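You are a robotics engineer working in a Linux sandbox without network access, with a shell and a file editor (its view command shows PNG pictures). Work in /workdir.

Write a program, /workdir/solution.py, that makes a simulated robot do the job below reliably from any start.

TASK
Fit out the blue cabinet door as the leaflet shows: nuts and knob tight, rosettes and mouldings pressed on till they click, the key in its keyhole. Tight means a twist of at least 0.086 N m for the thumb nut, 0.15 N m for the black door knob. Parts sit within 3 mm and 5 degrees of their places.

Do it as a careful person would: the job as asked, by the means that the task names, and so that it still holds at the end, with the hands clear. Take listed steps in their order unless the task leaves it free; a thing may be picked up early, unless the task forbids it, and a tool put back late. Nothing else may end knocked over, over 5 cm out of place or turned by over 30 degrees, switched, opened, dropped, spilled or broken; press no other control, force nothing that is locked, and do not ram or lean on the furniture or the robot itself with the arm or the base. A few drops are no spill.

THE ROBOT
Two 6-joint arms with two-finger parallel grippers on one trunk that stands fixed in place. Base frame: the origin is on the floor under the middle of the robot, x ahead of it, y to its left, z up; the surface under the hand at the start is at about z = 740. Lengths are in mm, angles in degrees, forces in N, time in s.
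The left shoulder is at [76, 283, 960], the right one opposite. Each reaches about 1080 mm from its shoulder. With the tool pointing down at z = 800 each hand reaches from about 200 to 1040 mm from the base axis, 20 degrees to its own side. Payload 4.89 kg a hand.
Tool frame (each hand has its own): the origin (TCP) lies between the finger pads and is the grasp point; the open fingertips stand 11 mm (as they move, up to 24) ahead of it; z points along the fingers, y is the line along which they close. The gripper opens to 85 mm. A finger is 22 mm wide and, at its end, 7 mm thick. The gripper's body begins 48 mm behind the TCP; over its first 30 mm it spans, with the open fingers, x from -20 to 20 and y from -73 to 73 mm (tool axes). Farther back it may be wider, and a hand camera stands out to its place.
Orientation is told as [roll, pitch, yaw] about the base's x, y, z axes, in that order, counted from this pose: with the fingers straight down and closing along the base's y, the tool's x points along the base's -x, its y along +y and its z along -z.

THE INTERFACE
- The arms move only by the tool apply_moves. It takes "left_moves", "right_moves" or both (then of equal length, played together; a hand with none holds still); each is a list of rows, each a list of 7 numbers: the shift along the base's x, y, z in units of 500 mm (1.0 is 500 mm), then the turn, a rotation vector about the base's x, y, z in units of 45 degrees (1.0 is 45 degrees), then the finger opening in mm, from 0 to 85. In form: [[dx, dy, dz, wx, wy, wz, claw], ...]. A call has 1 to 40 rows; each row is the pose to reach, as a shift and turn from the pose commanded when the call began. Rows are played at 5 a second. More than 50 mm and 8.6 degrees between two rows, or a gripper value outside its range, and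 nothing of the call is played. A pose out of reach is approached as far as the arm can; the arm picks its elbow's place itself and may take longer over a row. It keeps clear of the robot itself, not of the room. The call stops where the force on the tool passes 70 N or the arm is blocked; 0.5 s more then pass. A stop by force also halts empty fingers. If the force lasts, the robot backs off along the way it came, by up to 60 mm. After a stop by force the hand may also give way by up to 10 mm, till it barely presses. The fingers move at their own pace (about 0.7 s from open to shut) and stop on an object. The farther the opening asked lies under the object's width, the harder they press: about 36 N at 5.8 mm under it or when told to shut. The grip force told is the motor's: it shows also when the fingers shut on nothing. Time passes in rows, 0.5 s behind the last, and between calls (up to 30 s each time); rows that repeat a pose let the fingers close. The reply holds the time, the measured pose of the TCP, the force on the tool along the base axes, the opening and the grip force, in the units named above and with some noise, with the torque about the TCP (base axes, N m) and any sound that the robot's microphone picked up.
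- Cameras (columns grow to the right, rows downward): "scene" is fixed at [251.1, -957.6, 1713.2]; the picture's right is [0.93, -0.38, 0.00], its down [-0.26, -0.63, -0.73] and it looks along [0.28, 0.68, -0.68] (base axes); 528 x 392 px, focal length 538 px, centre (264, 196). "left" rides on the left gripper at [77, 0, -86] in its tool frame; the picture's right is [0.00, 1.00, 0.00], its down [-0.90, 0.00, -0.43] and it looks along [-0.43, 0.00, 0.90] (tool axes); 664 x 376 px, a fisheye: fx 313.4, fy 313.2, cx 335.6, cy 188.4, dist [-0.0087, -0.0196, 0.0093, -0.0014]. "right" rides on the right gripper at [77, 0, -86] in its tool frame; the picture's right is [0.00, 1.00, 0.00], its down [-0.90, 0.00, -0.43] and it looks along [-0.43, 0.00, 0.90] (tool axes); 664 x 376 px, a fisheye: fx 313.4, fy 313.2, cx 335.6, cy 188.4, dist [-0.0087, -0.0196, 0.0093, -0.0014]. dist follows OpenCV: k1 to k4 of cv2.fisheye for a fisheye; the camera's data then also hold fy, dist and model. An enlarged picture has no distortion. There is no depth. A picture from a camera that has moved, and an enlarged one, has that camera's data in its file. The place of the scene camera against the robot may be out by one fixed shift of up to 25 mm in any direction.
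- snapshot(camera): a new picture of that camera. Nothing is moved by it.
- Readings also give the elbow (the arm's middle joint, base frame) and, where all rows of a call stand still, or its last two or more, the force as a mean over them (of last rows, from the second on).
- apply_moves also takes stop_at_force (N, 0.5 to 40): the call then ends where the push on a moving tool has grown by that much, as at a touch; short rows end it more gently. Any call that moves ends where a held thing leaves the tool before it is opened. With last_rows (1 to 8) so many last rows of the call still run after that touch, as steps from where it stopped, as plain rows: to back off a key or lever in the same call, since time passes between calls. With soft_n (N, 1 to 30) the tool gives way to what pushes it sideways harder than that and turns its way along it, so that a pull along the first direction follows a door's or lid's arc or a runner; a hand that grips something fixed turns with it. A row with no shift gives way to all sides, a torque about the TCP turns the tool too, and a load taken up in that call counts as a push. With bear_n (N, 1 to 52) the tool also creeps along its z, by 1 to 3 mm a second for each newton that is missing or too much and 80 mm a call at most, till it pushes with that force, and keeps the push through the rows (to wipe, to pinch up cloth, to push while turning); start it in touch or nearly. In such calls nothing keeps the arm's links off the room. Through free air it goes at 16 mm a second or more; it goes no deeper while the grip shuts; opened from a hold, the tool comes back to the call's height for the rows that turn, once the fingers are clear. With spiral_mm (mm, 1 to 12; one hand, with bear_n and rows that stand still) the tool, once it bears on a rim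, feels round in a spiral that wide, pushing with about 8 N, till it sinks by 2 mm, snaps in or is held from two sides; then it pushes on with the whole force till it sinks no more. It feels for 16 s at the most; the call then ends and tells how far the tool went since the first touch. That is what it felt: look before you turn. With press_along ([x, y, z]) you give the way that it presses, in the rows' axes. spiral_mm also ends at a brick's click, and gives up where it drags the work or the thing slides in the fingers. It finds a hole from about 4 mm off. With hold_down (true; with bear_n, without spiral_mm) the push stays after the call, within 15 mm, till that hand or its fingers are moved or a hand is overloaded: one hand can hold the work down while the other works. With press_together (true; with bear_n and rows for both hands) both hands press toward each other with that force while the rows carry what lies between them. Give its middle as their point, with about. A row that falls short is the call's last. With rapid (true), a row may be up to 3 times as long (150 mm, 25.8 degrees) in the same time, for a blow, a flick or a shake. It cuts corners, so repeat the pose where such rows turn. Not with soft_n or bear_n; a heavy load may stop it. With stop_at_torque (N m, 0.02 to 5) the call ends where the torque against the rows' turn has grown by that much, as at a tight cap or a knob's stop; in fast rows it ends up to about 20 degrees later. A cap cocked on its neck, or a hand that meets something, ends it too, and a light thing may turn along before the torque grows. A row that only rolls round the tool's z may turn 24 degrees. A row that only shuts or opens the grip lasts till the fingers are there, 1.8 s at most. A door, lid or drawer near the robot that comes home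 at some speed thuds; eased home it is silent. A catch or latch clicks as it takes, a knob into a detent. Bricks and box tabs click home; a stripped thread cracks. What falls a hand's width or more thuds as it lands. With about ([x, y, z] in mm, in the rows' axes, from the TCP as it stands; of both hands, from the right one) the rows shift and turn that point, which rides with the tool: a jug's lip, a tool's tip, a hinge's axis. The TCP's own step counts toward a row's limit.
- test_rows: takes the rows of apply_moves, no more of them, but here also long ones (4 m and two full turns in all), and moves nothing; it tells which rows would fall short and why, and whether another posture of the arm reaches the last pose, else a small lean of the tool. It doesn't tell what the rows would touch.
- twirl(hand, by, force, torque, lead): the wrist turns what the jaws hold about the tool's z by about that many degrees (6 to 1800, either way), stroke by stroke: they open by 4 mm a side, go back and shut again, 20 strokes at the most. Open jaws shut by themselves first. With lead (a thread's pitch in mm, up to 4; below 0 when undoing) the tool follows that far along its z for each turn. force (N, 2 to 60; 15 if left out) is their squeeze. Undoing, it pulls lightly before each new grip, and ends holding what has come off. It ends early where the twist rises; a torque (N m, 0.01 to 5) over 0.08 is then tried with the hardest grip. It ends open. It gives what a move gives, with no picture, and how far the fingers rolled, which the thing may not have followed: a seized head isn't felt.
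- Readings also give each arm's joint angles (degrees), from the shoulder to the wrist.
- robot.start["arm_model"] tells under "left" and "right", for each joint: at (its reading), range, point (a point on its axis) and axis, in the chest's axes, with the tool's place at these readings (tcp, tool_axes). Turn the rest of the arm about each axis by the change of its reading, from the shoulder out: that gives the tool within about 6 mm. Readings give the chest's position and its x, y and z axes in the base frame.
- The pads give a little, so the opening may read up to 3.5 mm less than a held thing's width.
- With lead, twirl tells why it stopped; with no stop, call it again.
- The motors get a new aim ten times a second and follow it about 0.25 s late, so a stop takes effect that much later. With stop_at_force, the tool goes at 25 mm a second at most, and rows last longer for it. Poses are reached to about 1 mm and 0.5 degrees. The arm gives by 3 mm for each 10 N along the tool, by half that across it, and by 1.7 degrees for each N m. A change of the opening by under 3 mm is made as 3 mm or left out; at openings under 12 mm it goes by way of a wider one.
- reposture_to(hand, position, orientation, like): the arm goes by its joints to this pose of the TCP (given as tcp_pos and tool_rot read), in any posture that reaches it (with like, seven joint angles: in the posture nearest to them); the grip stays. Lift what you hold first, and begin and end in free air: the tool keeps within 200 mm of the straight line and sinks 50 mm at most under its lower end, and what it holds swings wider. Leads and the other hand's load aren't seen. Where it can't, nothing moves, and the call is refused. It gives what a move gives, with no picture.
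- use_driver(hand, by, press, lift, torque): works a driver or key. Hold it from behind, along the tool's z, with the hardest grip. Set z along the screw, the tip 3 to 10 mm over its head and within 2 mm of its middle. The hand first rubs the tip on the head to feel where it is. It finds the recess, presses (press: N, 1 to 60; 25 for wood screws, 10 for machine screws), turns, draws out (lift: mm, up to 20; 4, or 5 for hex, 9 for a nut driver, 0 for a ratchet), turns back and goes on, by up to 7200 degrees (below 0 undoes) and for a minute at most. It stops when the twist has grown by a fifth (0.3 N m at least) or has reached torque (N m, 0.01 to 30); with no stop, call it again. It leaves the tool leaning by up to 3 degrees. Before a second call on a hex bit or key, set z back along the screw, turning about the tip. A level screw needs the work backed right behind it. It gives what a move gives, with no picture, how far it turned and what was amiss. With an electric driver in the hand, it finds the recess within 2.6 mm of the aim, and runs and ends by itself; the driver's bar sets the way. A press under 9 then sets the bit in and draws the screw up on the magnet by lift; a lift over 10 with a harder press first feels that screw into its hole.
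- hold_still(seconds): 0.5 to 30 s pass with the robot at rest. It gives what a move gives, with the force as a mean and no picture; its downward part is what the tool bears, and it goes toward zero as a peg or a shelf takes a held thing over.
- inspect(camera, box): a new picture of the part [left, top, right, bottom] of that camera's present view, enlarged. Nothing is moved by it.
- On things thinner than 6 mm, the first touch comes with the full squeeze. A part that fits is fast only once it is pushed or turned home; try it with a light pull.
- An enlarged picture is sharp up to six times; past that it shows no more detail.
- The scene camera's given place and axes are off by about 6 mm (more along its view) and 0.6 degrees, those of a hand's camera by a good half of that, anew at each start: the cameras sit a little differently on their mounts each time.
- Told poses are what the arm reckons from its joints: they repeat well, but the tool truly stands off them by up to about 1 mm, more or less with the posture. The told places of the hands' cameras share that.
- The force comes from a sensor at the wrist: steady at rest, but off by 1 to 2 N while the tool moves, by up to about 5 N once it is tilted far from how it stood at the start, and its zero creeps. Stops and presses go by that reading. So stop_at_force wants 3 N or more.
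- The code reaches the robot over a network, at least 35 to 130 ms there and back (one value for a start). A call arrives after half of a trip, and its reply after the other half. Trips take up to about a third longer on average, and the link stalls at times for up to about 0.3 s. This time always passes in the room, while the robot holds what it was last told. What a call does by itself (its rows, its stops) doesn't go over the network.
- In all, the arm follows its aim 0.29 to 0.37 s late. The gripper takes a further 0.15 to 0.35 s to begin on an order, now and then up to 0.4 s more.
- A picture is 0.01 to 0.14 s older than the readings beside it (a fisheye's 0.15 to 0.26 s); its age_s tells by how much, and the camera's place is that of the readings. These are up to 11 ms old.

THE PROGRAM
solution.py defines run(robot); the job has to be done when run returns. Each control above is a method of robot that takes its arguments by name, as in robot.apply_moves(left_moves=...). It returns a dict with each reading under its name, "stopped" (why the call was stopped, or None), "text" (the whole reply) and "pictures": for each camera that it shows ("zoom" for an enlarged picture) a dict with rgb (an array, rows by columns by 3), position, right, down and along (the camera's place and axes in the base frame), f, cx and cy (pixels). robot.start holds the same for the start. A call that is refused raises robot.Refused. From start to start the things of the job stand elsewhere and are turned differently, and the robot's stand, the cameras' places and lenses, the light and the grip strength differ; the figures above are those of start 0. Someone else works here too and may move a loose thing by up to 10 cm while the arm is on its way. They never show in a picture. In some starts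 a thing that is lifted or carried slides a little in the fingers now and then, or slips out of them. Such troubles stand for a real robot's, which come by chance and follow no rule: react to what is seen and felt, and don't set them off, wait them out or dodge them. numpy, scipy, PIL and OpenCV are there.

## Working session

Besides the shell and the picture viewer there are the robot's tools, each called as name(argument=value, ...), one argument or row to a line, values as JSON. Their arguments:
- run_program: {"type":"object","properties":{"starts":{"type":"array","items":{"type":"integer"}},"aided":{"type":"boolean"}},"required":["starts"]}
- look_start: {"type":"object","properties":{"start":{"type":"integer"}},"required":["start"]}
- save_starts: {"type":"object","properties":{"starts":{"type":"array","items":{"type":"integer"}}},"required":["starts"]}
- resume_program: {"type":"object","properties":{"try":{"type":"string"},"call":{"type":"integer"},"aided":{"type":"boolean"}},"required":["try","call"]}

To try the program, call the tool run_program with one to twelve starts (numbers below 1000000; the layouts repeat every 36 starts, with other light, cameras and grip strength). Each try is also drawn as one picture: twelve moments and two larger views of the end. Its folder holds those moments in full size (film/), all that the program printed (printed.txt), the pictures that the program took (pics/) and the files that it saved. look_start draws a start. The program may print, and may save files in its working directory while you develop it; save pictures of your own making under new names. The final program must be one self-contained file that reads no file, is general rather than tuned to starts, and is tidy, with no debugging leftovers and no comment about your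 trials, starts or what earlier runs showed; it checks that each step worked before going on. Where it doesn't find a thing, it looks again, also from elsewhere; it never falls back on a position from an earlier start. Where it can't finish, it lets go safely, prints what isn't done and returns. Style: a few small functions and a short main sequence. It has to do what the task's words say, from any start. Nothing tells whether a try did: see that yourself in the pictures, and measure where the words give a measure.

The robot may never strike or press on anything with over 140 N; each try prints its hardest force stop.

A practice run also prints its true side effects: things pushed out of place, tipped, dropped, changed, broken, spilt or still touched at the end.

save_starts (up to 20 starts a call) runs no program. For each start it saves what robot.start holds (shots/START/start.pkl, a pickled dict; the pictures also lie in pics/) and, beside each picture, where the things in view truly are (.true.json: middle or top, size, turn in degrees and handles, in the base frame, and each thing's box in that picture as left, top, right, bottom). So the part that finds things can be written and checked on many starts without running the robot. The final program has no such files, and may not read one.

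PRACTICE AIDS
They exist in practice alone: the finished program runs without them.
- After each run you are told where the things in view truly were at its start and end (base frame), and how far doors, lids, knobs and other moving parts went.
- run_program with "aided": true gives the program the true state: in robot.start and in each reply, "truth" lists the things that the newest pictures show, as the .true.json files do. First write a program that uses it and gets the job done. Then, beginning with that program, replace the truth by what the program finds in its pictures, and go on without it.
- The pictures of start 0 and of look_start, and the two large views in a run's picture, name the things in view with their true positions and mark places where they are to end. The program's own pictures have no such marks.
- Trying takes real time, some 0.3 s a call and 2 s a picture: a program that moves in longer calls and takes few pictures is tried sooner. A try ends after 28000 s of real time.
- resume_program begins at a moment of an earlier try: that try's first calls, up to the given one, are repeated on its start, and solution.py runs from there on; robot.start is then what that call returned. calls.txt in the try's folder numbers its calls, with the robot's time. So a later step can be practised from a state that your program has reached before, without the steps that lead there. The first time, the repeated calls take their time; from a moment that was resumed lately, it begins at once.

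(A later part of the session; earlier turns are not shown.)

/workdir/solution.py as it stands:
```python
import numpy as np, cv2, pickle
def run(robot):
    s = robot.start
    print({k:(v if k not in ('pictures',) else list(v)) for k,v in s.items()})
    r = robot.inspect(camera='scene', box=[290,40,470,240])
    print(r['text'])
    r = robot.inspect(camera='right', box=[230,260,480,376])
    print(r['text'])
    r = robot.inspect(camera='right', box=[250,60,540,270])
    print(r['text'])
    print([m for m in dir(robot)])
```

View /tmp/m0.png

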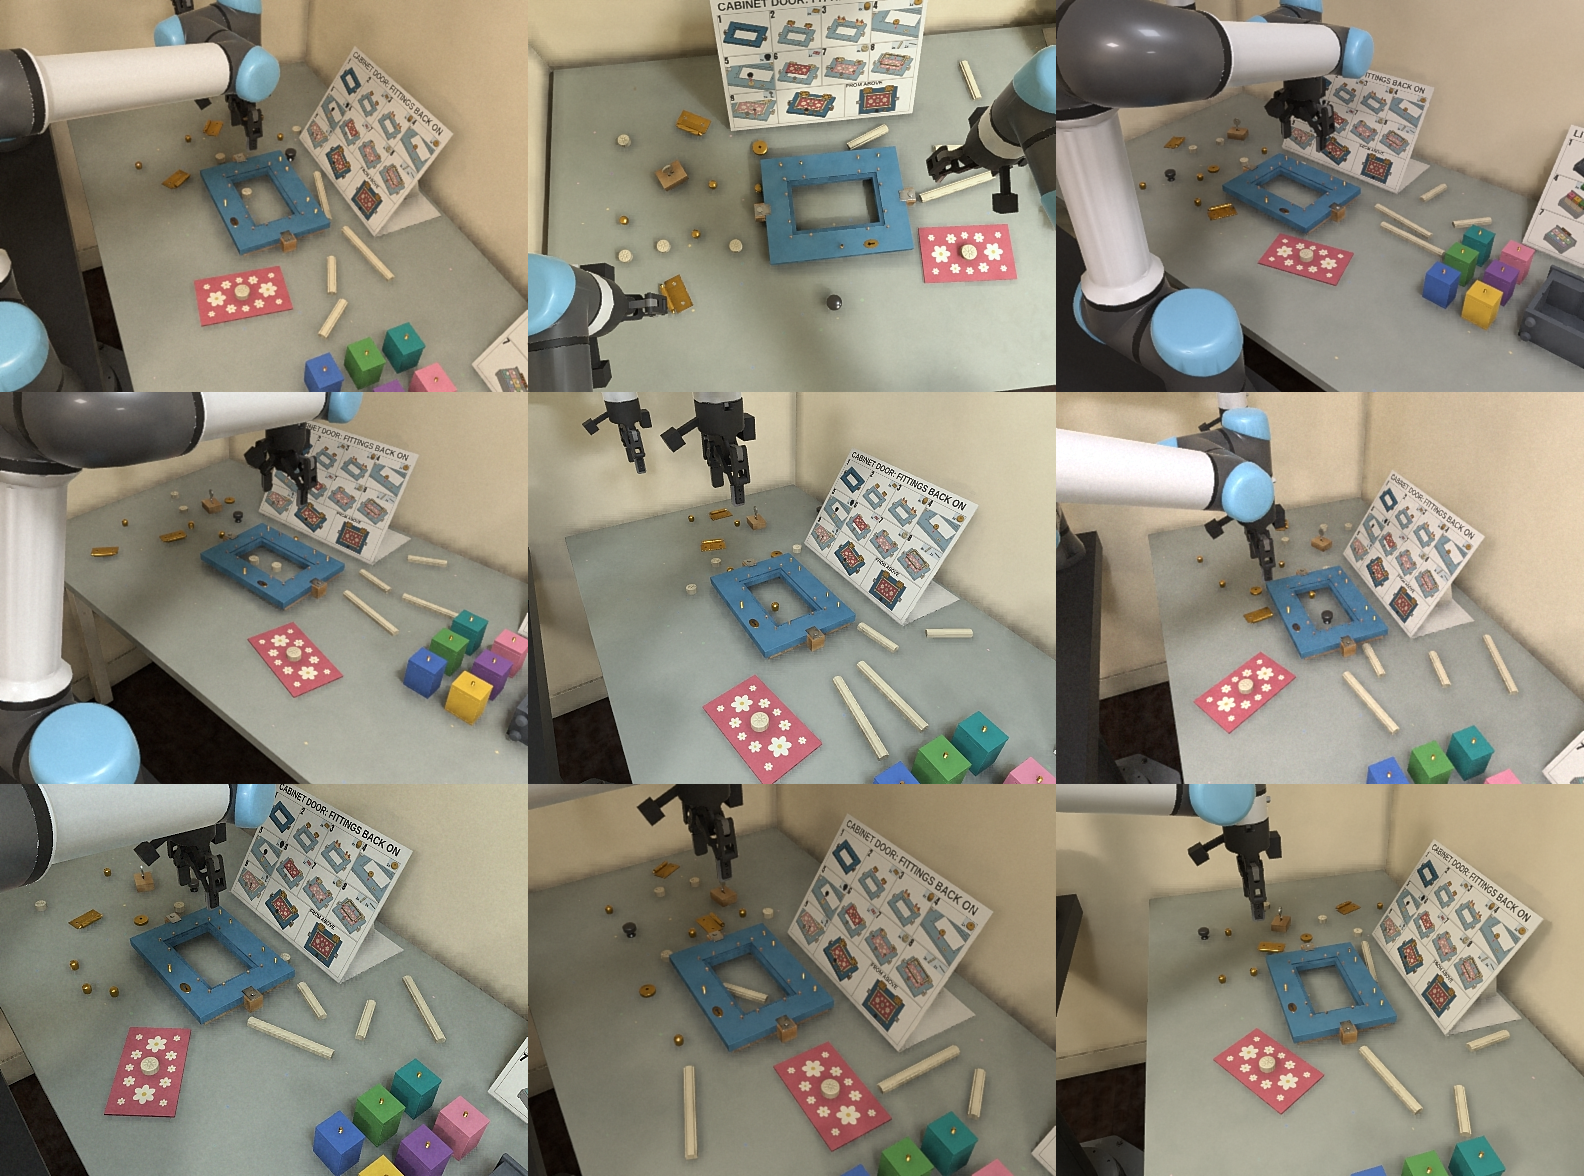

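View /tmp/m1.png

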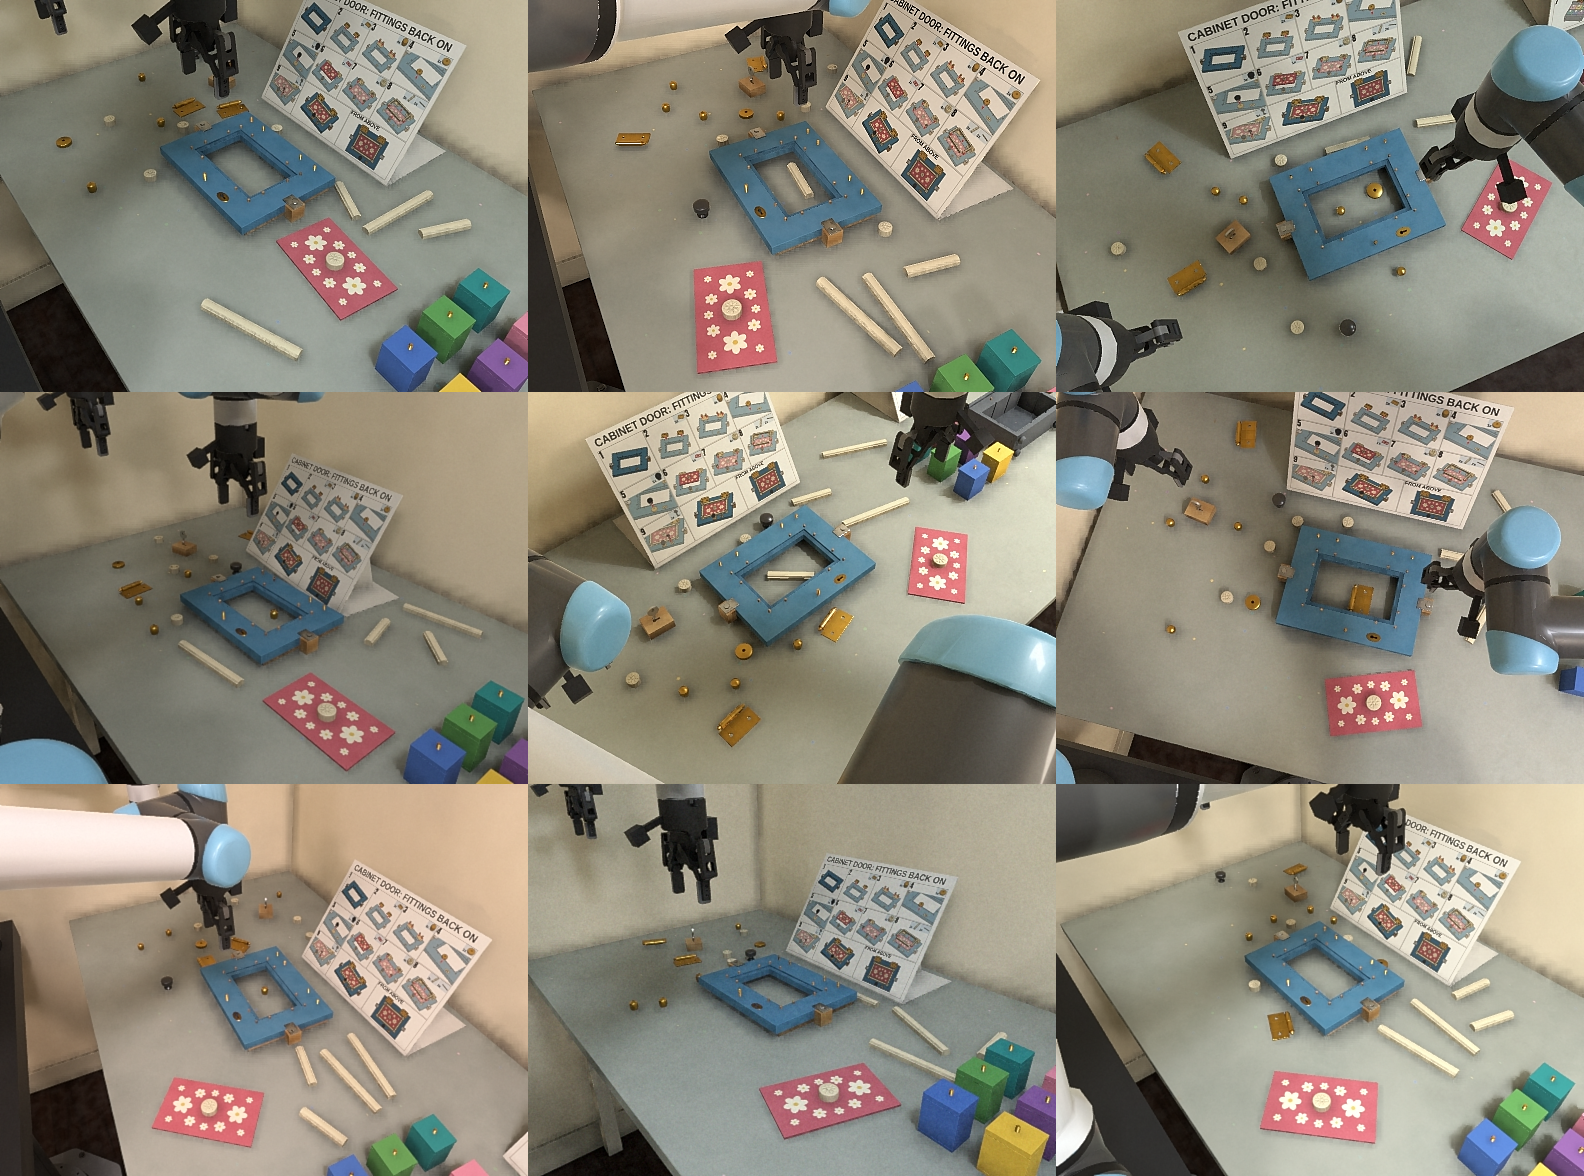

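```bash
cd /workdir; python - <<'EOF'
import pickle, json, glob
for s in range(20):
    st=pickle.load(open(f'shots/{s}/start.pkl','rb'))
    print(s, st['left_tcp_pos'], st['left_tool_rot'], st['right_tcp_pos'], st['right_tool_rot'], st['chest position'], st['chest axes'][0], st['pictures']['scene']['position'], [ (c, st['pictures'][c]['rgb'].shape, st['pictures'][c]['f']) for c in st['pictures']])
    print('   ', st['left_joint angles'], st['right_joint angles'])
print(st.keys()); print(st['pictures']['left'].keys())
names=set()
for s in range(20):
    th={}
    for f in glob.glob(f'shots/{s}/pics/*.true.json'):
        for t in json.load(open(f))['things']:
            names.add((t['name'],tuple(t['size'])))
print(sorted(names))
EOF
```

```text
0 [559.9, 343.9, 1064.5] [0.0, 0.1, 0.0] [547.8, -119.6, 1037.2] [0.0, 0.0, 0.0] [0.2, 0.1, 959.9] [1.0, 0.0, 0.0] [ 251.1 -957.6 1713.2] [('scene', (392, 528, 3), 538.5), ('right', (376, 664, 3), 313.4), ('left', (376, 664, 3), 313.4)]
    [-6.7, 0.6, 0.0, 100.9, 101.4, 90.0, -6.7] [18.1, 10.5, 0.0, 94.1, 104.6, 90.0, 18.1]
1 [512.5, 326.9, 1038.3] [0.0, -0.1, 0.0] [669.9, -217.3, 1050.8] [0.0, 0.0, 0.0] [0.0, 0.1, 959.8] [1.0, 0.0, 0.0] [ 435.8   93.7 1809.4] [('scene', (392, 528, 3), 496.1), ('right', (376, 664, 3), 313.4), ('left', (376, 664, 3), 313.4)]
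    [-5.2, -4.9, 0.0, 110.2, 105.4, 90.0, -5.2] [6.4, 19.6, 0.0, 80.4, 100.0, 90.0, 6.3]
2 [647.4, 308.2, 1052.6] [0.0, -0.1, 0.0] [515.1, -221.1, 1041.0] [0.0, 0.1, 0.0] [0.2, 0.0, 960.1] [1.0, 0.0, 0.0] [-234.4 -881.  1593.3] [('scene', (392, 528, 3), 538.5), ('right', (376, 664, 3), 313.4), ('left', (376, 664, 3), 313.4)]
    [-2.2, 13.4, 0.0, 88.2, 101.7, 90.0, -2.2] [8.0, 0.0, 0.0, 105.1, 105.0, 90.0, 8.0]
3 [684.8, 364.3, 1014.3] [0.0, 0.0, 0.0] [643.5, -193.8, 1055.1] [0.0, 0.0, -0.1] [0.1, -0.0, 959.9] [1.0, 0.0, 0.0] [ -64.2 -846.2 1556.8] [('scene', (392, 528, 3), 538.5), ('right', (376, 664, 3), 313.4), ('left', (376, 664, 3), 313.4)]
    [-7.3, 18.6, 0.0, 87.1, 105.7, 90.0, -7.3] [8.8, 17.2, 0.0, 82.9, 100.1, 90.0, 8.9]
4 [483.2, 357.6, 1000.0] [0.0, 0.0, 0.0] [556.4, -66.9, 1070.9] [0.0, 0.0, 0.0] [-0.2, 0.1, 960.1] [1.0, 0.0, 0.0] [ 313.1 -708.9 1387.3] [('scene', (392, 528, 3), 401.1), ('right', (376, 664, 3), 313.4), ('left', (376, 664, 3), 313.4)]
    [-9.9, -8.2, 0.0, 118.9, 110.8, 90.0, -9.9] [22.7, 14.5, 0.0, 84.1, 98.6, 90.0, 22.7]
5 [610.0, 314.8, 1046.4] [0.0, 0.1, 0.1] [544.9, -132.0, 996.7] [0.0, 0.0, 0.0] [-0.1, -0.1, 960.0] [1.0, 0.0, 0.0] [ 391.7 -847.8 1498.1] [('scene', (392, 528, 3), 423.0), ('right', (376, 664, 3), 313.4), ('left', (376, 664, 3), 313.4)]
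    [-3.0, 8.5, 0.0, 95.0, 103.4, 90.0, -3.0] [16.9, 11.0, 0.0, 99.6, 110.6, 90.0, 17.0]
6 [517.6, 488.9, 1038.9] [0.0, 0.0, 0.0] [559.5, -30.2, 1002.9] [-0.1, 0.0, 0.1] [-0.2, -0.1, 960.0] [1.0, 0.0, 0.0] [ 182.5 -727.6 1536. ] [('scene', (392, 528, 3), 538.5), ('right', (376, 664, 3), 313.4), ('left', (376, 664, 3), 313.4)]
    [-25.4, -4.8, 0.0, 109.9, 105.2, 90.0, -25.4] [25.8, 19.9, 0.0, 87.1, 107.0, 90.1, 25.7]
7 [448.4, 336.6, 1096.9] [0.0, 0.0, -0.1] [552.9, -91.8, 1085.1] [0.0, 0.0, 0.0] [-0.1, -0.2, 960.1] [1.0, 0.0, 0.0] [ 288.2 -792.1 1505.4] [('scene', (392, 528, 3), 533.2), ('right', (376, 664, 3), 313.4), ('left', (376, 664, 3), 313.4)]
    [-7.6, -16.0, 0.0, 110.3, 94.4, 90.0, -7.6] [20.6, 11.9, 0.0, 85.2, 97.2, 90.0, 20.5]
8 [536.3, 440.4, 1097.1] [0.0, 0.0, 0.0] [613.0, -98.3, 1037.2] [0.0, 0.0, 0.1] [0.1, 0.0, 960.1] [1.0, 0.0, 0.0] [ 525.9 -808.  1436.7] [('scene', (392, 528, 3), 439.1), ('right', (376, 664, 3), 313.4), ('left', (376, 664, 3), 313.4)]
    [-18.8, -4.3, 0.0, 100.9, 96.6, 90.0, -18.8] [18.1, 19.5, 0.0, 82.4, 102.0, 90.0, 18.0]
9 [463.1, 316.1, 1001.9] [0.0, 0.0, 0.0] [548.8, -115.8, 1040.4] [0.0, 0.0, 0.0] [-0.1, -0.1, 959.9] [1.0, 0.0, 0.0] [ 191.7 -720.8 1457.7] [('scene', (392, 528, 3), 511.0), ('right', (376, 664, 3), 313.4), ('left', (376, 664, 3), 313.4)]
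    [-4.3, -10.0, 0.0, 120.1, 110.1, 90.0, -4.3] [18.4, 10.8, 0.0, 93.3, 104.1, 90.0, 18.5]
10 [475.4, 505.0, 1073.9] [0.0, -0.1, 0.0] [599.2, -17.7, 1001.8] [0.0, 0.0, 0.0] [-0.0, 0.1, 960.1] [1.0, 0.0, 0.0] [ 250.3 -690.3 1480.8] [('scene', (392, 528, 3), 535.1), ('right', (376, 664, 3), 313.4), ('left', (376, 664, 3), 313.4)]
    [-30.0, -11.6, 0.0, 110.4, 98.9, 90.0, -30.0] [25.3, 25.1, 0.0, 79.8, 104.9, 90.0, 25.2]
11 [516.1, 362.5, 1099.1] [0.0, 0.0, 0.0] [597.0, -157.9, 1067.9] [0.0, 0.0, 0.0] [0.0, 0.1, 960.0] [1.0, 0.0, 0.0] [ 438.   136.9 1797.3] [('scene', (392, 528, 3), 510.8), ('right', (376, 664, 3), 313.4), ('left', (376, 664, 3), 313.4)]
    [-9.8, -6.8, 0.0, 102.8, 96.0, 90.0, -9.8] [13.1, 13.0, 0.0, 86.4, 99.5, 90.0, 13.1]
12 [433.9, 355.2, 1081.5] [0.1, -0.1, 0.0] [560.8, 1.3, 1020.1] [0.0, -0.1, 0.0] [-0.0, 0.1, 960.1] [1.0, 0.0, 0.0] [  50.2 -697.8 1339.2] [('scene', (392, 528, 3), 477.1), ('right', (376, 664, 3), 313.4), ('left', (376, 664, 3), 313.4)]
    [-10.8, -18.6, 0.0, 114.3, 95.9, 90.1, -10.8] [28.3, 22.0, 0.0, 81.6, 103.6, 90.0, 28.3]
13 [619.6, 474.4, 1000.2] [0.0, 0.0, 0.0] [544.0, -133.3, 1082.0] [0.0, 0.1, 0.0] [0.1, -0.1, 960.0] [1.0, 0.0, 0.0] [ 159.2  461.9 1701.7] [('scene', (392, 528, 3), 538.5), ('right', (376, 664, 3), 313.4), ('left', (376, 664, 3), 313.4)]
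    [-19.3, 10.6, 0.0, 99.6, 110.2, 90.0, -19.4] [16.9, 8.0, 0.0, 90.4, 98.3, 90.0, 16.8]
14 [667.1, 395.4, 1039.6] [0.1, 0.1, 0.0] [597.5, -161.9, 1003.5] [0.0, 0.0, -0.1] [0.1, 0.0, 960.0] [1.0, 0.0, 0.0] [ 343.3   23.2 1854.2] [('scene', (392, 528, 3), 502.3), ('right', (376, 664, 3), 313.4), ('left', (376, 664, 3), 313.4)]
    [-10.4, 15.1, 0.0, 87.9, 103.0, 90.1, -10.4] [12.7, 15.0, 0.0, 93.6, 108.6, 90.0, 12.8]
15 [583.0, 341.9, 998.7] [0.0, 0.1, 0.1] [601.6, -80.7, 998.7] [0.0, -0.1, -0.1] [-0.0, 0.1, 960.0] [1.0, 0.0, 0.0] [ 384.2 -760.7 1489.9] [('scene', (392, 528, 3), 418.7), ('right', (376, 664, 3), 313.4), ('left', (376, 664, 3), 313.4)]
    [-6.2, 6.3, 0.0, 104.9, 111.0, 90.0, -6.1] [20.0, 20.7, 0.0, 86.6, 107.5, 90.0, 20.1]
16 [550.3, 469.9, 1081.9] [0.1, 0.0, 0.0] [559.7, -30.7, 1026.7] [0.0, 0.0, 0.0] [0.0, -0.0, 960.0] [1.0, 0.0, 0.0] [ 189.7 -740.1 1232.9] [('scene', (392, 528, 3), 450.9), ('right', (376, 664, 3), 313.4), ('left', (376, 664, 3), 313.4)]
    [-21.6, -1.8, 0.0, 100.7, 99.0, 90.1, -21.6] [25.7, 19.0, 0.0, 84.8, 103.8, 90.0, 25.7]
17 [553.6, 334.6, 1064.4] [0.0, 0.0, 0.0] [592.1, -171.2, 1104.0] [0.0, 0.0, 0.0] [0.0, -0.0, 960.1] [1.0, 0.0, 0.0] [ 121.6 -651.9 1450.5] [('scene', (392, 528, 3), 445.0), ('right', (376, 664, 3), 313.4), ('left', (376, 664, 3), 313.4)]
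    [-5.7, -0.2, 0.0, 101.7, 101.6, 90.0, -5.7] [11.9, 11.0, 0.0, 83.5, 94.5, 90.0, 11.8]
18 [515.5, 368.6, 1082.3] [0.1, 0.0, 0.0] [543.3, -141.8, 1092.6] [0.0, -0.1, 0.0] [0.2, -0.1, 959.8] [1.0, 0.0, 0.0] [ 369.7   44.  1850.5] [('scene', (392, 528, 3), 512.5), ('right', (376, 664, 3), 313.4), ('left', (376, 664, 3), 313.4)]
    [-10.5, -6.7, 0.0, 105.1, 98.5, 90.1, -10.5] [16.0, 7.0, 0.0, 90.0, 97.1, 90.0, 16.1]
19 [485.3, 427.7, 1020.3] [0.0, 0.0, 0.1] [549.0, -110.0, 1083.2] [0.1, 0.0, 0.0] [-0.1, 0.0, 960.0] [1.0, 0.0004, 0.0] [ 415.8  113.  1874.4] [('scene', (392, 528, 3), 448.3), ('right', (376, 664, 3), 313.4), ('left', (376, 664, 3), 313.4)]
    [-19.4, -9.5, 0.0, 116.9, 107.3, 90.0, -19.4] [18.9, 10.1, 0.0, 87.7, 97.8, 89.9, 18.9]
dict_keys(['stopped', 'text', 'time_s', 'left_tcp_pos', 'left_tool_rot', 'left_contact_force', 'left_moment', 'left_grip_width', 'left_grip_force', 'left_joint angles', 'left_elbow', 'right_tcp_pos', 'right_tool_rot', 'right_contact_force', 'right_moment', 'right_grip_width', 'right_grip_force', 'right_joint angles', 'right_elbow', 'chest position', 'chest axes', 'pictures', 'arm_model'])
dict_keys(['position', 'right', 'down', 'along', 'f', 'cx', 'cy', 'fy', 'dist', 'model', 'age_s', 'rgb'])
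[('black door knob', (32.0, 32.0, 32.0)), ('brass hinge', (72.0, 48.0, 12.0)), ('cabinet key', (24.0, 6.0, 58.0)), ('carved rosette', (26.0, 26.0, 16.0)), ('knob backplate', (34.0, 34.0, 9.0)), ('long moulding', (176.0, 18.0, 13.0)), ('short moulding', (18.0, 100.0, 13.0)), ('stencilled panel', (195.0, 119.0, 18.0)), ('thumb nut', (18.0, 18.0, 20.0))]
```

```bash
mkdir -p /workdir/dev; cd /workdir; cat > dev/base.py <<'EOF'
import numpy as np, cv2, pickle, time
from scipy.spatial.transform import Rotation as Rot
R0 = np.diag([-1., 1., -1.])
def rpy2R(rpy): return Rot.from_euler('xyz', rpy, degrees=True).as_matrix() @ R0
class Arm:
    def __init__(s, robot, side):
        s.robot, s.side = robot, side
        s.r = robot.start; s.claw = min(85, robot.start[side+'_grip_width'])
    def g(s, k): return np.array(s.r[f'{s.side}_{k}'])
    @property
    def p(s): return s.g('tcp_pos')
    @property
    def R(s): return rpy2R(s.g('tool_rot'))
    def rows(s, rows, **kw):
        s.r = s.robot.apply_moves(**{s.side+'_moves': rows}, **kw); s.claw = rows[-1][6]
        return s.r
    def go(s, p=None, rpy=None, claw=None, step=40, hold=0, **kw):
        d = np.zeros(3) if p is None else np.array(p, float) - s.p
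        w = np.zeros(3) if rpy is None else Rot.from_matrix(rpy2R(rpy) @ s.R.T).as_rotvec(degrees=True)
        n = int(max(1, np.ceil(np.linalg.norm(d)/step), np.ceil(np.linalg.norm(w)/8)))
        c = s.claw if claw is None else claw
        rows = [[*(d*i/n/500), *(w*i/n/45), c] for i in range(1, n+1)]
        rows += [rows[-1]]*hold
        return s.rows([[float(x) for x in r] for r in rows], **kw)
    def show(s, tag=''):
        r = s.r
        print(tag, 't', r['time_s'], s.side, s.p, s.g('tool_rot'), 'F', s.g('contact_force'), 'M', s.g('moment'), 'w', s.g('grip_width'), s.g('grip_force'), 'stop:', r['stopped'], [l for l in r['text'].split('\n') if not l.startswith(('left_','right_','chest','time_s'))])
EOF
cat > dev/e1.py <<'EOF'
def run(robot):
    R = Arm(robot,'right'); L = Arm(robot,'left')
    t=time.time()
    r = R.go([700,-30,1000],[0,-35,0]); R.show(); print(r['text'], list(r['pictures']), time.time()-t)
    t=time.time()
    r = robot.snapshot(camera='right'); print(r['text'], r.keys(), time.time()-t)
    for box in ([170,0,500,330],[170,0,340,170],[330,0,500,170],[170,130,340,300],[330,130,500,300]):
        r = robot.inspect(camera='right', box=box); print(r['text'], r['pictures']['zoom']['rgb'].shape, time.time()-t)
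EOF
cat dev/base.py dev/e1.py > solution.py
```

```text
(no output)
```

run_program(
  starts=[0],
)

```text
start 0: the program ran to its end; ended at 2 s after 7 calls; force stops 0; side effects: none; picture: runs/003_start0/film.png
truly, at the start (base frame, mm): brass hinge middle [608.0, 315.0, 746.0], turned 56.0 degrees; brass hinge middle [446.0, 130.0, 746.0], turned -147.0 degrees; knob backplate middle [968.0, 230.0, 744.0], turned 52.0 degrees; stencilled panel middle [474.0, -287.0, 749.0], turned 170.0 degrees; cabinet key middle [701.0, 352.0, 777.0], turned -96.0 degrees; thumb nut middle [772.0, 191.0, 750.0], turned 151.0 degrees; thumb nut middle [756.0, 302.0, 750.0], turned -44.0 degrees; thumb nut middle [523.0, 284.0, 750.0], turned -169.0 degrees; thumb nut middle [364.0, 219.0, 750.0], turned -56.0 degrees; black door knob middle [763.0, 97.0, 756.0], turned 164.0 degrees; carved rosette middle [597.0, 5.0, 748.0], turned -68.0 degrees; carved rosette middle [651.0, 481.0, 748.0], turned -147.0 degrees; carved rosette middle [581.0, 167.0, 748.0], turned -111.0 degrees; carved rosette middle [830.0, 204.0, 748.0], turned 30.0 degrees; long moulding middle [780.0, -287.0, 746.0], turned -83.0 degrees; long moulding middle [772.0, -76.0, 746.0], turned -108.0 degrees
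truly, at the end (base frame, mm): brass hinge middle [608.0, 315.0, 746.0], turned 56.0 degrees; brass hinge middle [446.0, 130.0, 746.0], turned -147.0 degrees; knob backplate middle [968.0, 230.0, 744.0], turned 52.0 degrees; stencilled panel middle [474.0, -287.0, 749.0], turned 170.0 degrees; cabinet key middle [701.0, 352.0, 777.0], turned -96.0 degrees; thumb nut middle [772.0, 191.0, 750.0], turned 151.0 degrees; thumb nut middle [756.0, 302.0, 750.0], turned -44.0 degrees; thumb nut middle [523.0, 284.0, 750.0], turned -169.0 degrees; thumb nut middle [364.0, 219.0, 750.0], turned -56.0 degrees; black door knob middle [763.0, 97.0, 756.0], turned 164.0 degrees; carved rosette middle [597.0, 5.0, 748.0], turned -68.0 degrees; carved rosette middle [651.0, 481.0, 748.0], turned -147.0 degrees; carved rosette middle [581.0, 167.0, 748.0], turned -111.0 degrees; carved rosette middle [830.0, 204.0, 748.0], turned 30.0 degrees; long moulding middle [780.0, -287.0, 746.0], turned -83.0 degrees; long moulding middle [772.0, -76.0, 746.0], turned -108.0 degrees
 t 1.7 right [699.4 -30.6 999.9] [  0.  -34.8  -0.2] F [-1.1 -1.3 -0.7] M [ 0.18 -0.18  0.13] w 85.2 0.0 stop: None ["right joints allow a turn about the tool's z of: [150.0, -190.0]"]
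time_s: 1.7
left_tcp_pos: [559.7, 343.8, 1064.7]
left_tool_rot: [0.0, 0.1, 0.0]
left_contact_force: [0.0, 0.5, 0.6]
left_moment: [-0.08, 0.02, 0.01]
left_grip_width: 85.2
left_grip_force: 0.0
left_joint angles: [-6.7, 0.5, 0.0, 100.9, 101.4, 90.0, -6.7]
left_elbow: [65.1, 414.0, 1385.0]
right_tcp_pos: [699.4, -30.6, 999.9]
right_tool_rot: [0.0, -34.8, -0.2]
right_contact_force: [-1.1, -1.3, -0.7]
right_moment: [0.18, -0.18, 0.13]
right_grip_width: 85.2
right_grip_force: 0.0
right_joint angles: [25.7, 27.2, 0.0, 92.1, 151.4, 104.4, 21.7]
right_elbow: [232.0, -329.0, 1338.0]
right joints allow a turn about the tool's z of: [150.0, -190.0]
chest position: [0.1, 0.0, 959.9]
chest axes: [[1.0, 0.0001, 0.0001], [-0.0001, 1.0, 0.0001], [-0.0001, -0.0001, 1.0]] [] 1.0235748291015625
taken dict_keys(['stopped', 'text', 'taken', 'pictures']) 2.103328227996826
1.53 times; it has an f, cx and cy of its own (664, 664, 3) 4.5022547245025635
2.90 times; it has an f, cx and cy of its own (664, 664, 3) 6.03233528137207
2.91 times; it has an f, cx and cy of its own (664, 664, 3) 7.82216739654541
3.34 times; it has an f, cx and cy of its own (664, 664, 3) 9.342048168182373
3.35 times; it has an f, cx and cy of its own (664, 664, 3) 10.950117349624634
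```

```bash
cd /workdir; ls runs/003_start0/pics; python - <<'EOF'
from PIL import Image
import glob
fs=sorted(glob.glob('runs/003_start0/pics/*zoom.png'))
ims=[Image.open(f).rotate(180) for f in fs]
ims[0].save('/tmp/a.png')
im=Image.new('RGB',(1328,1328))
for i,k in enumerate([4,3,2,1]): im.paste(ims[k],((i%2)*664,(i//2)*664))
im.save('/tmp/b.png')
EOF
```

```text
000_left.json
000_left.png
000_right.json
000_right.png
000_scene.json
000_scene.png
002_right.json
002_right.png
003_zoom.json
003_zoom.png
004_zoom.json
004_zoom.png
005_zoom.json
005_zoom.png
006_zoom.json
006_zoom.png
007_zoom.json
007_zoom.png
```

View /tmp/a.png

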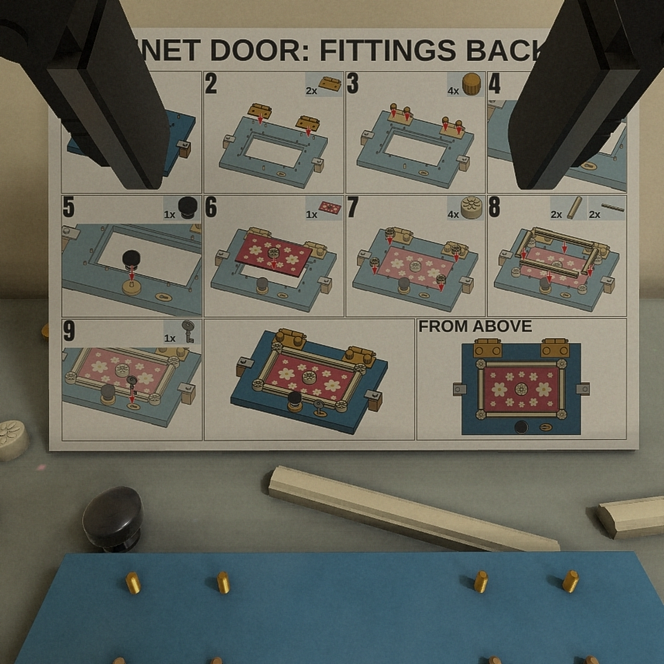

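View /tmp/b.png

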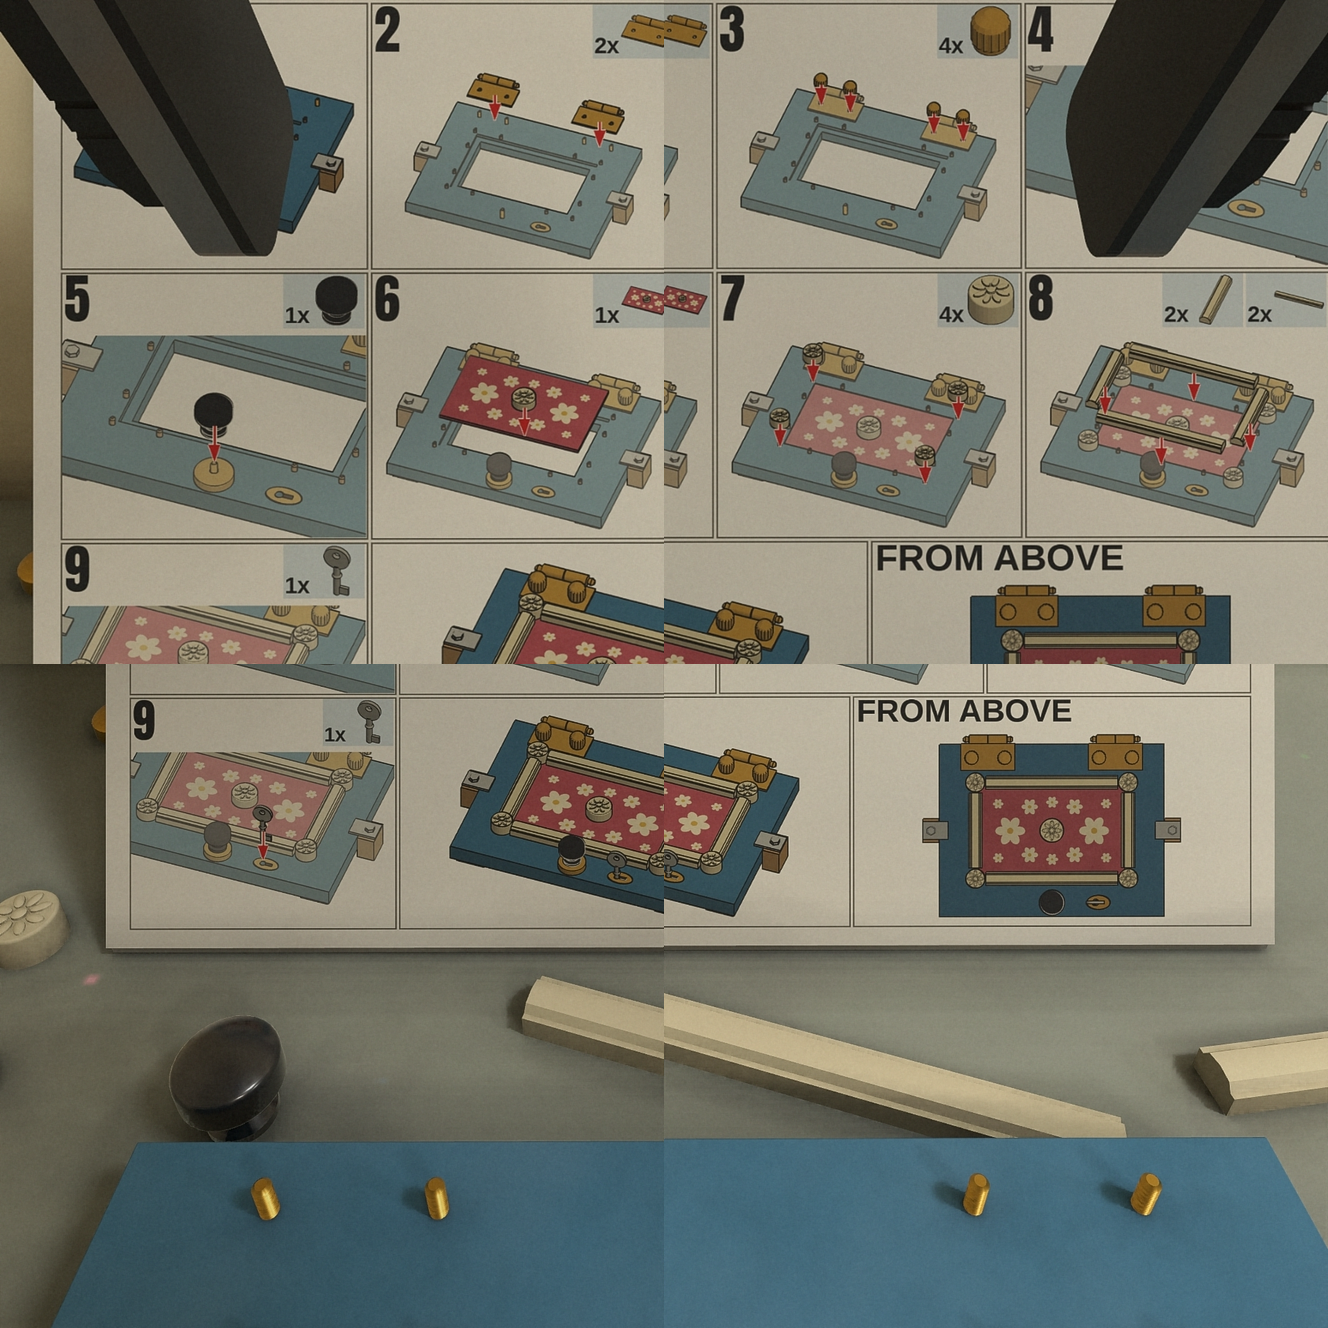

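```bash
cd /workdir; cat >> dev/base.py <<'EOF'
def project(pic, P):
    A = np.array([pic['right'], pic['down'], pic['along']])
    c = (np.atleast_2d(np.array(P, float)) - np.array(pic['position'])) @ A.T
    if pic.get('model') == 'fisheye':
        r = np.hypot(c[:,0], c[:,1]); th = np.arctan2(r, c[:,2]); k = pic['dist']
        td = th*(1+k[0]*th**2+k[1]*th**4+k[2]*th**6+k[3]*th**8)
        s = td/np.maximum(r,1e-9)
        return np.c_[pic['cx']+pic['f']*c[:,0]*s, pic['cy']+pic['fy']*c[:,1]*s]
    return np.c_[pic['cx']+pic['f']*c[:,0]/c[:,2], pic['cy']+pic['f']*c[:,1]/c[:,2]]
def campose(arm):
    R = arm.R
    return dict(position=arm.p+R@[77,0,-86], right=R@[0,1,0], down=R@[-.9031,0,-.4292], along=R@[-.4292,0,.9031], f=313.4, fy=313.2, cx=335.6, cy=188.4, dist=[-0.0087,-0.0196,0.0093,-0.0014], model='fisheye')
LOG=[]
def zoom(arm, P, half, tag=''):
    c = campose(arm); u,v = project(c,P)[0]
    h = max(20, 313*half/np.linalg.norm(np.array(P)-c['position']))
    box=[int(max(0,u-h)),int(max(0,v-h)),int(min(664,u+h)),int(min(376,v+h))]
    r = arm.robot.inspect(camera=arm.side, box=box)
    pic = r['pictures']['zoom']; pic=dict(pic); pic['tcp']=arm.p; pic['rpy']=arm.g('tool_rot'); pic['tag']=tag; pic['box']=box; pic['side']=arm.side
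    LOG.append(pic); print(len(LOG)-1, tag, box, r['text'])
    return pic
def snap(arm, tag=''):
    r = arm.robot.snapshot(camera=arm.side)
    pic = dict(r['pictures'][arm.side]); pic['tcp']=arm.p; pic['rpy']=arm.g('tool_rot'); pic['tag']=tag; pic['side']=arm.side
    LOG.append(pic); print(len(LOG)-1, tag)
    return pic
def view(arm, P, dist, rpy, claw=85):
    """put the camera axis through P"""
    R = rpy2R(rpy)
    cam = np.array(P,float) - dist*(R@[-.4292,0,.9031])
    arm.go(cam - R@[77,0,-86], rpy, claw, hold=2); arm.show()
def dump(): pickle.dump(LOG, open('log.pkl','wb'))
EOF
cat > dev/e2.py <<'EOF'
def run(robot):
    R = Arm(robot,'right'); L = Arm(robot,'left')
    D=[615,-50,770]
    for rpy,d in (([0,25,0],330),([0,0,0],330),([0,25,90],400),([0,25,-90],400),([0,0,60],350),([0,0,-60],350)):
        view(R,D,d,rpy); snap(R,'door'); zoom(R,D,200,'door')
    for P,n in (([520,-100,770],'keyhole'),([520,-30,770],'knobstud'),([560,-140,770],'corner'),([720,-130,770],'studs'),([474,-287,750],'panel')):
        view(R,P,180,[0,25,0]); zoom(R,P,45 if n!='panel' else 110,n)
        view(R,P,230,[0,-20,0]); zoom(R,P,45,n)
    R.go([500,-350,1050],[0,0,0])
    for P,n,h in (([608,315,746],'hinge',50),([701,352,777],'key',45),([523,284,750],'nut',25),([581,167,748],'rosette',25),([763,97,756],'knob',30)):
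        L.go([P[0],P[1],950],[0,0,0])
        view(L,P,200,[0,25,0]); zoom(L,P,h,n)
        view(L,P,240,[0,-25,0]); zoom(L,P,h,n)
    dump()
EOF
cat dev/base.py dev/e2.py > solution.py
```

```text
(no output)
```

run_program(
  starts=[0],
)

```text
start 0: the program ran to its end; ended at 82 s after 64 calls; force stops 0; side effects: none; picture: runs/004_start0/film.png
truly, at the start (base frame, mm): brass hinge middle [608.0, 315.0, 746.0], turned 56.0 degrees; brass hinge middle [446.0, 130.0, 746.0], turned -147.0 degrees; knob backplate middle [968.0, 230.0, 744.0], turned 52.0 degrees; stencilled panel middle [474.0, -287.0, 749.0], turned 170.0 degrees; cabinet key middle [701.0, 352.0, 777.0], turned -96.0 degrees; thumb nut middle [772.0, 191.0, 750.0], turned 151.0 degrees; thumb nut middle [756.0, 302.0, 750.0], turned -44.0 degrees; thumb nut middle [523.0, 284.0, 750.0], turned -169.0 degrees; thumb nut middle [364.0, 219.0, 750.0], turned -56.0 degrees; black door knob middle [763.0, 97.0, 756.0], turned 164.0 degrees; carved rosette middle [597.0, 5.0, 748.0], turned -68.0 degrees; carved rosette middle [651.0, 481.0, 748.0], turned -147.0 degrees; carved rosette middle [581.0, 167.0, 748.0], turned -111.0 degrees; carved rosette middle [830.0, 204.0, 748.0], turned 30.0 degrees; long moulding middle [780.0, -287.0, 746.0], turned -83.0 degrees; long moulding middle [772.0, -76.0, 746.0], turned -108.0 degrees
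truly, at the end (base frame, mm): brass hinge middle [608.0, 315.0, 746.0], turned 56.0 degrees; brass hinge middle [446.0, 130.0, 746.0], turned -147.0 degrees; knob backplate middle [968.0, 230.0, 744.0], turned 52.0 degrees; stencilled panel middle [474.0, -287.0, 749.0], turned 170.0 degrees; cabinet key middle [701.0, 352.0, 777.0], turned -96.0 degrees; thumb nut middle [772.0, 191.0, 750.0], turned 151.0 degrees; thumb nut middle [756.0, 302.0, 750.0], turned -44.0 degrees; thumb nut middle [523.0, 284.0, 750.0], turned -169.0 degrees; thumb nut middle [364.0, 219.0, 750.0], turned -56.0 degrees; black door knob middle [763.0, 97.0, 756.0], turned 164.0 degrees; carved rosette middle [597.0, 5.0, 748.0], turned -68.0 degrees; carved rosette middle [651.0, 481.0, 748.0], turned -147.0 degrees; carved rosette middle [581.0, 167.0, 748.0], turned -111.0 degrees; carved rosette middle [830.0, 204.0, 748.0], turned 30.0 degrees; long moulding middle [780.0, -287.0, 746.0], turned -83.0 degrees; long moulding middle [772.0, -76.0, 746.0], turned -108.0 degrees
] M [-0.1  -0.06  0.04] w 85.2 0.0 stop: None ["left joints allow a turn about the tool's z of: [170.0, -170.0]"]
22 hinge [257, 107, 414, 264] 4.04 times; it has an f, cx and cy of its own
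 t 54.4 left [528.9 315.  853.7] [  0.  -25.   -0.1] F [ 0.   0.4 -0.3] M [-0.03 -0.02 -0.04] w 85.2 0.1 stop: None ["left joints allow a turn about the tool's z of: [170.0, -180.0]"]
23 hinge [270, 123, 400, 253] 4.95 times; it has an f, cx and cy of its own
 t 58.2 left [733.9 351.5 866.8] [ 0.1 24.8  0.3] F [-0.4  0.2 -0.3] M [-0.02 -0.03 -0.02] w 85.2 0.2 stop: None ["left joints allow a turn about the tool's z of: [170.0, -180.0]"]
24 key [266, 116, 406, 256] 4.57 times; it has an f, cx and cy of its own
 t 60.7 left [622.  352.6 884.9] [  0.1 -25.1   0. ] F [0.4 0.  0.1] M [0.01 0.03 0.  ] w 85.2 0.1 stop: None ["left joints allow a turn about the tool's z of: [160.0, -180.0]"]
25 key [275, 129, 393, 246] 5.49 times; it has an f, cx and cy of its own
 t 64.2 left [554.7 284.1 839.4] [-0.3 25.1 -0.2] F [-0.3  0.3 -0.6] M [-0.03  0.    0.01] w 85.2 0.1 stop: None ["left joints allow a turn about the tool's z of: [170.0, -170.0]"]
26 nut [296, 149, 375, 228] 7.90 times; it has an f, cx and cy of its own
 t 66.7 left [444.7 284.3 857.5] [  0.4 -25.2  -0.2] F [ 0.5 -1.   0.1] M [0.13 0.04 0.04] w 85.2 0.0 stop: None ["left joints allow a turn about the tool's z of: [170.0, -170.0]"]
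27 nut [301, 154, 367, 220] 7.90 times; it has an f, cx and cy of its own
 t 72.2 left [612.7 165.8 837.4] [-0.4 25.2 -0.1] F [ 0.   0.2 -0.1] M [-0.03  0.02 -0.01] w 85.2 0.0 stop: None ["left joints allow a turn about the tool's z of: [180.0, -160.0]"]
28 rosette [299, 150, 377, 228] 7.90 times; it has an f, cx and cy of its own
 t 74.7 left [502.3 166.8 855.4] [  0.3 -25.1  -0.2] F [ 1.  -0.2  0.2] M [0.04 0.13 0.01] w 85.2 0.0 stop: None ["left joints allow a turn about the tool's z of: [190.0, -150.0]"]
29 rosette [302, 155, 367, 220] 7.90 times; it has an f, cx and cy of its own
 t 78.9 left [794.7  97.7 845.9] [-0.2 24.4  0. ] F [-0.1  0.4 -0.7] M [-0.04  0.04  0.01] w 85.2 0.1 stop: None ["left joints allow a turn about the tool's z of: [180.0, -160.0]"]
30 knob [288, 140, 381, 234] 6.94 times; it has an f, cx and cy of its own
 t 81.5 left [684.   96.9 864. ] [  0.1 -24.9  -0.2] F [-0.1 -0.2  0.1] M [ 0.04 -0.04  0.  ] w 85.2 0.0 stop: None ["left joints allow a turn about the tool's z of: [190.0, -150.0]"]
31 knob [296, 149, 374, 227] 7.90 times; it has an f, cx and cy of its own
```

```bash
cd /workdir; ls runs/004_start0; cat > dev/mont.py <<'EOF'
import sys, pickle, numpy as np, cv2
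def mont(ims, cols, cell=None, out='/tmp/a.png', labels=None):
    if cell is None: cell=(max(i.shape[1] for i in ims), max(i.shape[0] for i in ims))
    rows=(len(ims)+cols-1)//cols
    M=np.zeros((rows*cell[1],cols*cell[0],3),np.uint8)
    for k,i in enumerate(ims):
        if i.ndim==2: i=np.dstack([i]*3)
        s=min(cell[0]/i.shape[1],cell[1]/i.shape[0])
        i=cv2.resize(np.ascontiguousarray(i).astype(np.uint8),(int(i.shape[1]*s),int(i.shape[0]*s)),interpolation=cv2.INTER_AREA if s<1 else cv2.INTER_CUBIC)
        if labels is not None: cv2.putText(i,str(labels[k]),(3,14),0,0.5,(255,255,0),1)
        M[(k//cols)*cell[1]:(k//cols)*cell[1]+i.shape[0],(k%cols)*cell[0]:(k%cols)*cell[0]+i.shape[1]]=i
    cv2.imwrite(out,M[...,::-1])
if __name__=='__main__':
    L=pickle.load(open(sys.argv[1]+'/log.pkl','rb'))
    idx=eval(sys.argv[2]); cols=int(sys.argv[3]); cell=eval(sys.argv[4]); out=sys.argv[5] if len(sys.argv)>5 else '/tmp/a.png'
    mont([L[i]['rgb'] for i in idx],cols,cell,out,[f"{i} {L[i].get('tag','')}" for i in idx])
EOF
python dev/mont.py runs/004_start0 "[1,12,13,16,18,19]" 3 "(560,560)" /tmp/a.png; python dev/mont.py runs/004_start0 "range(20,32)" 4 "(440,440)" /tmp/b.png
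```

```text
calls.txt
film
film.png
log.pkl
pics
printed.txt
solution.py
```

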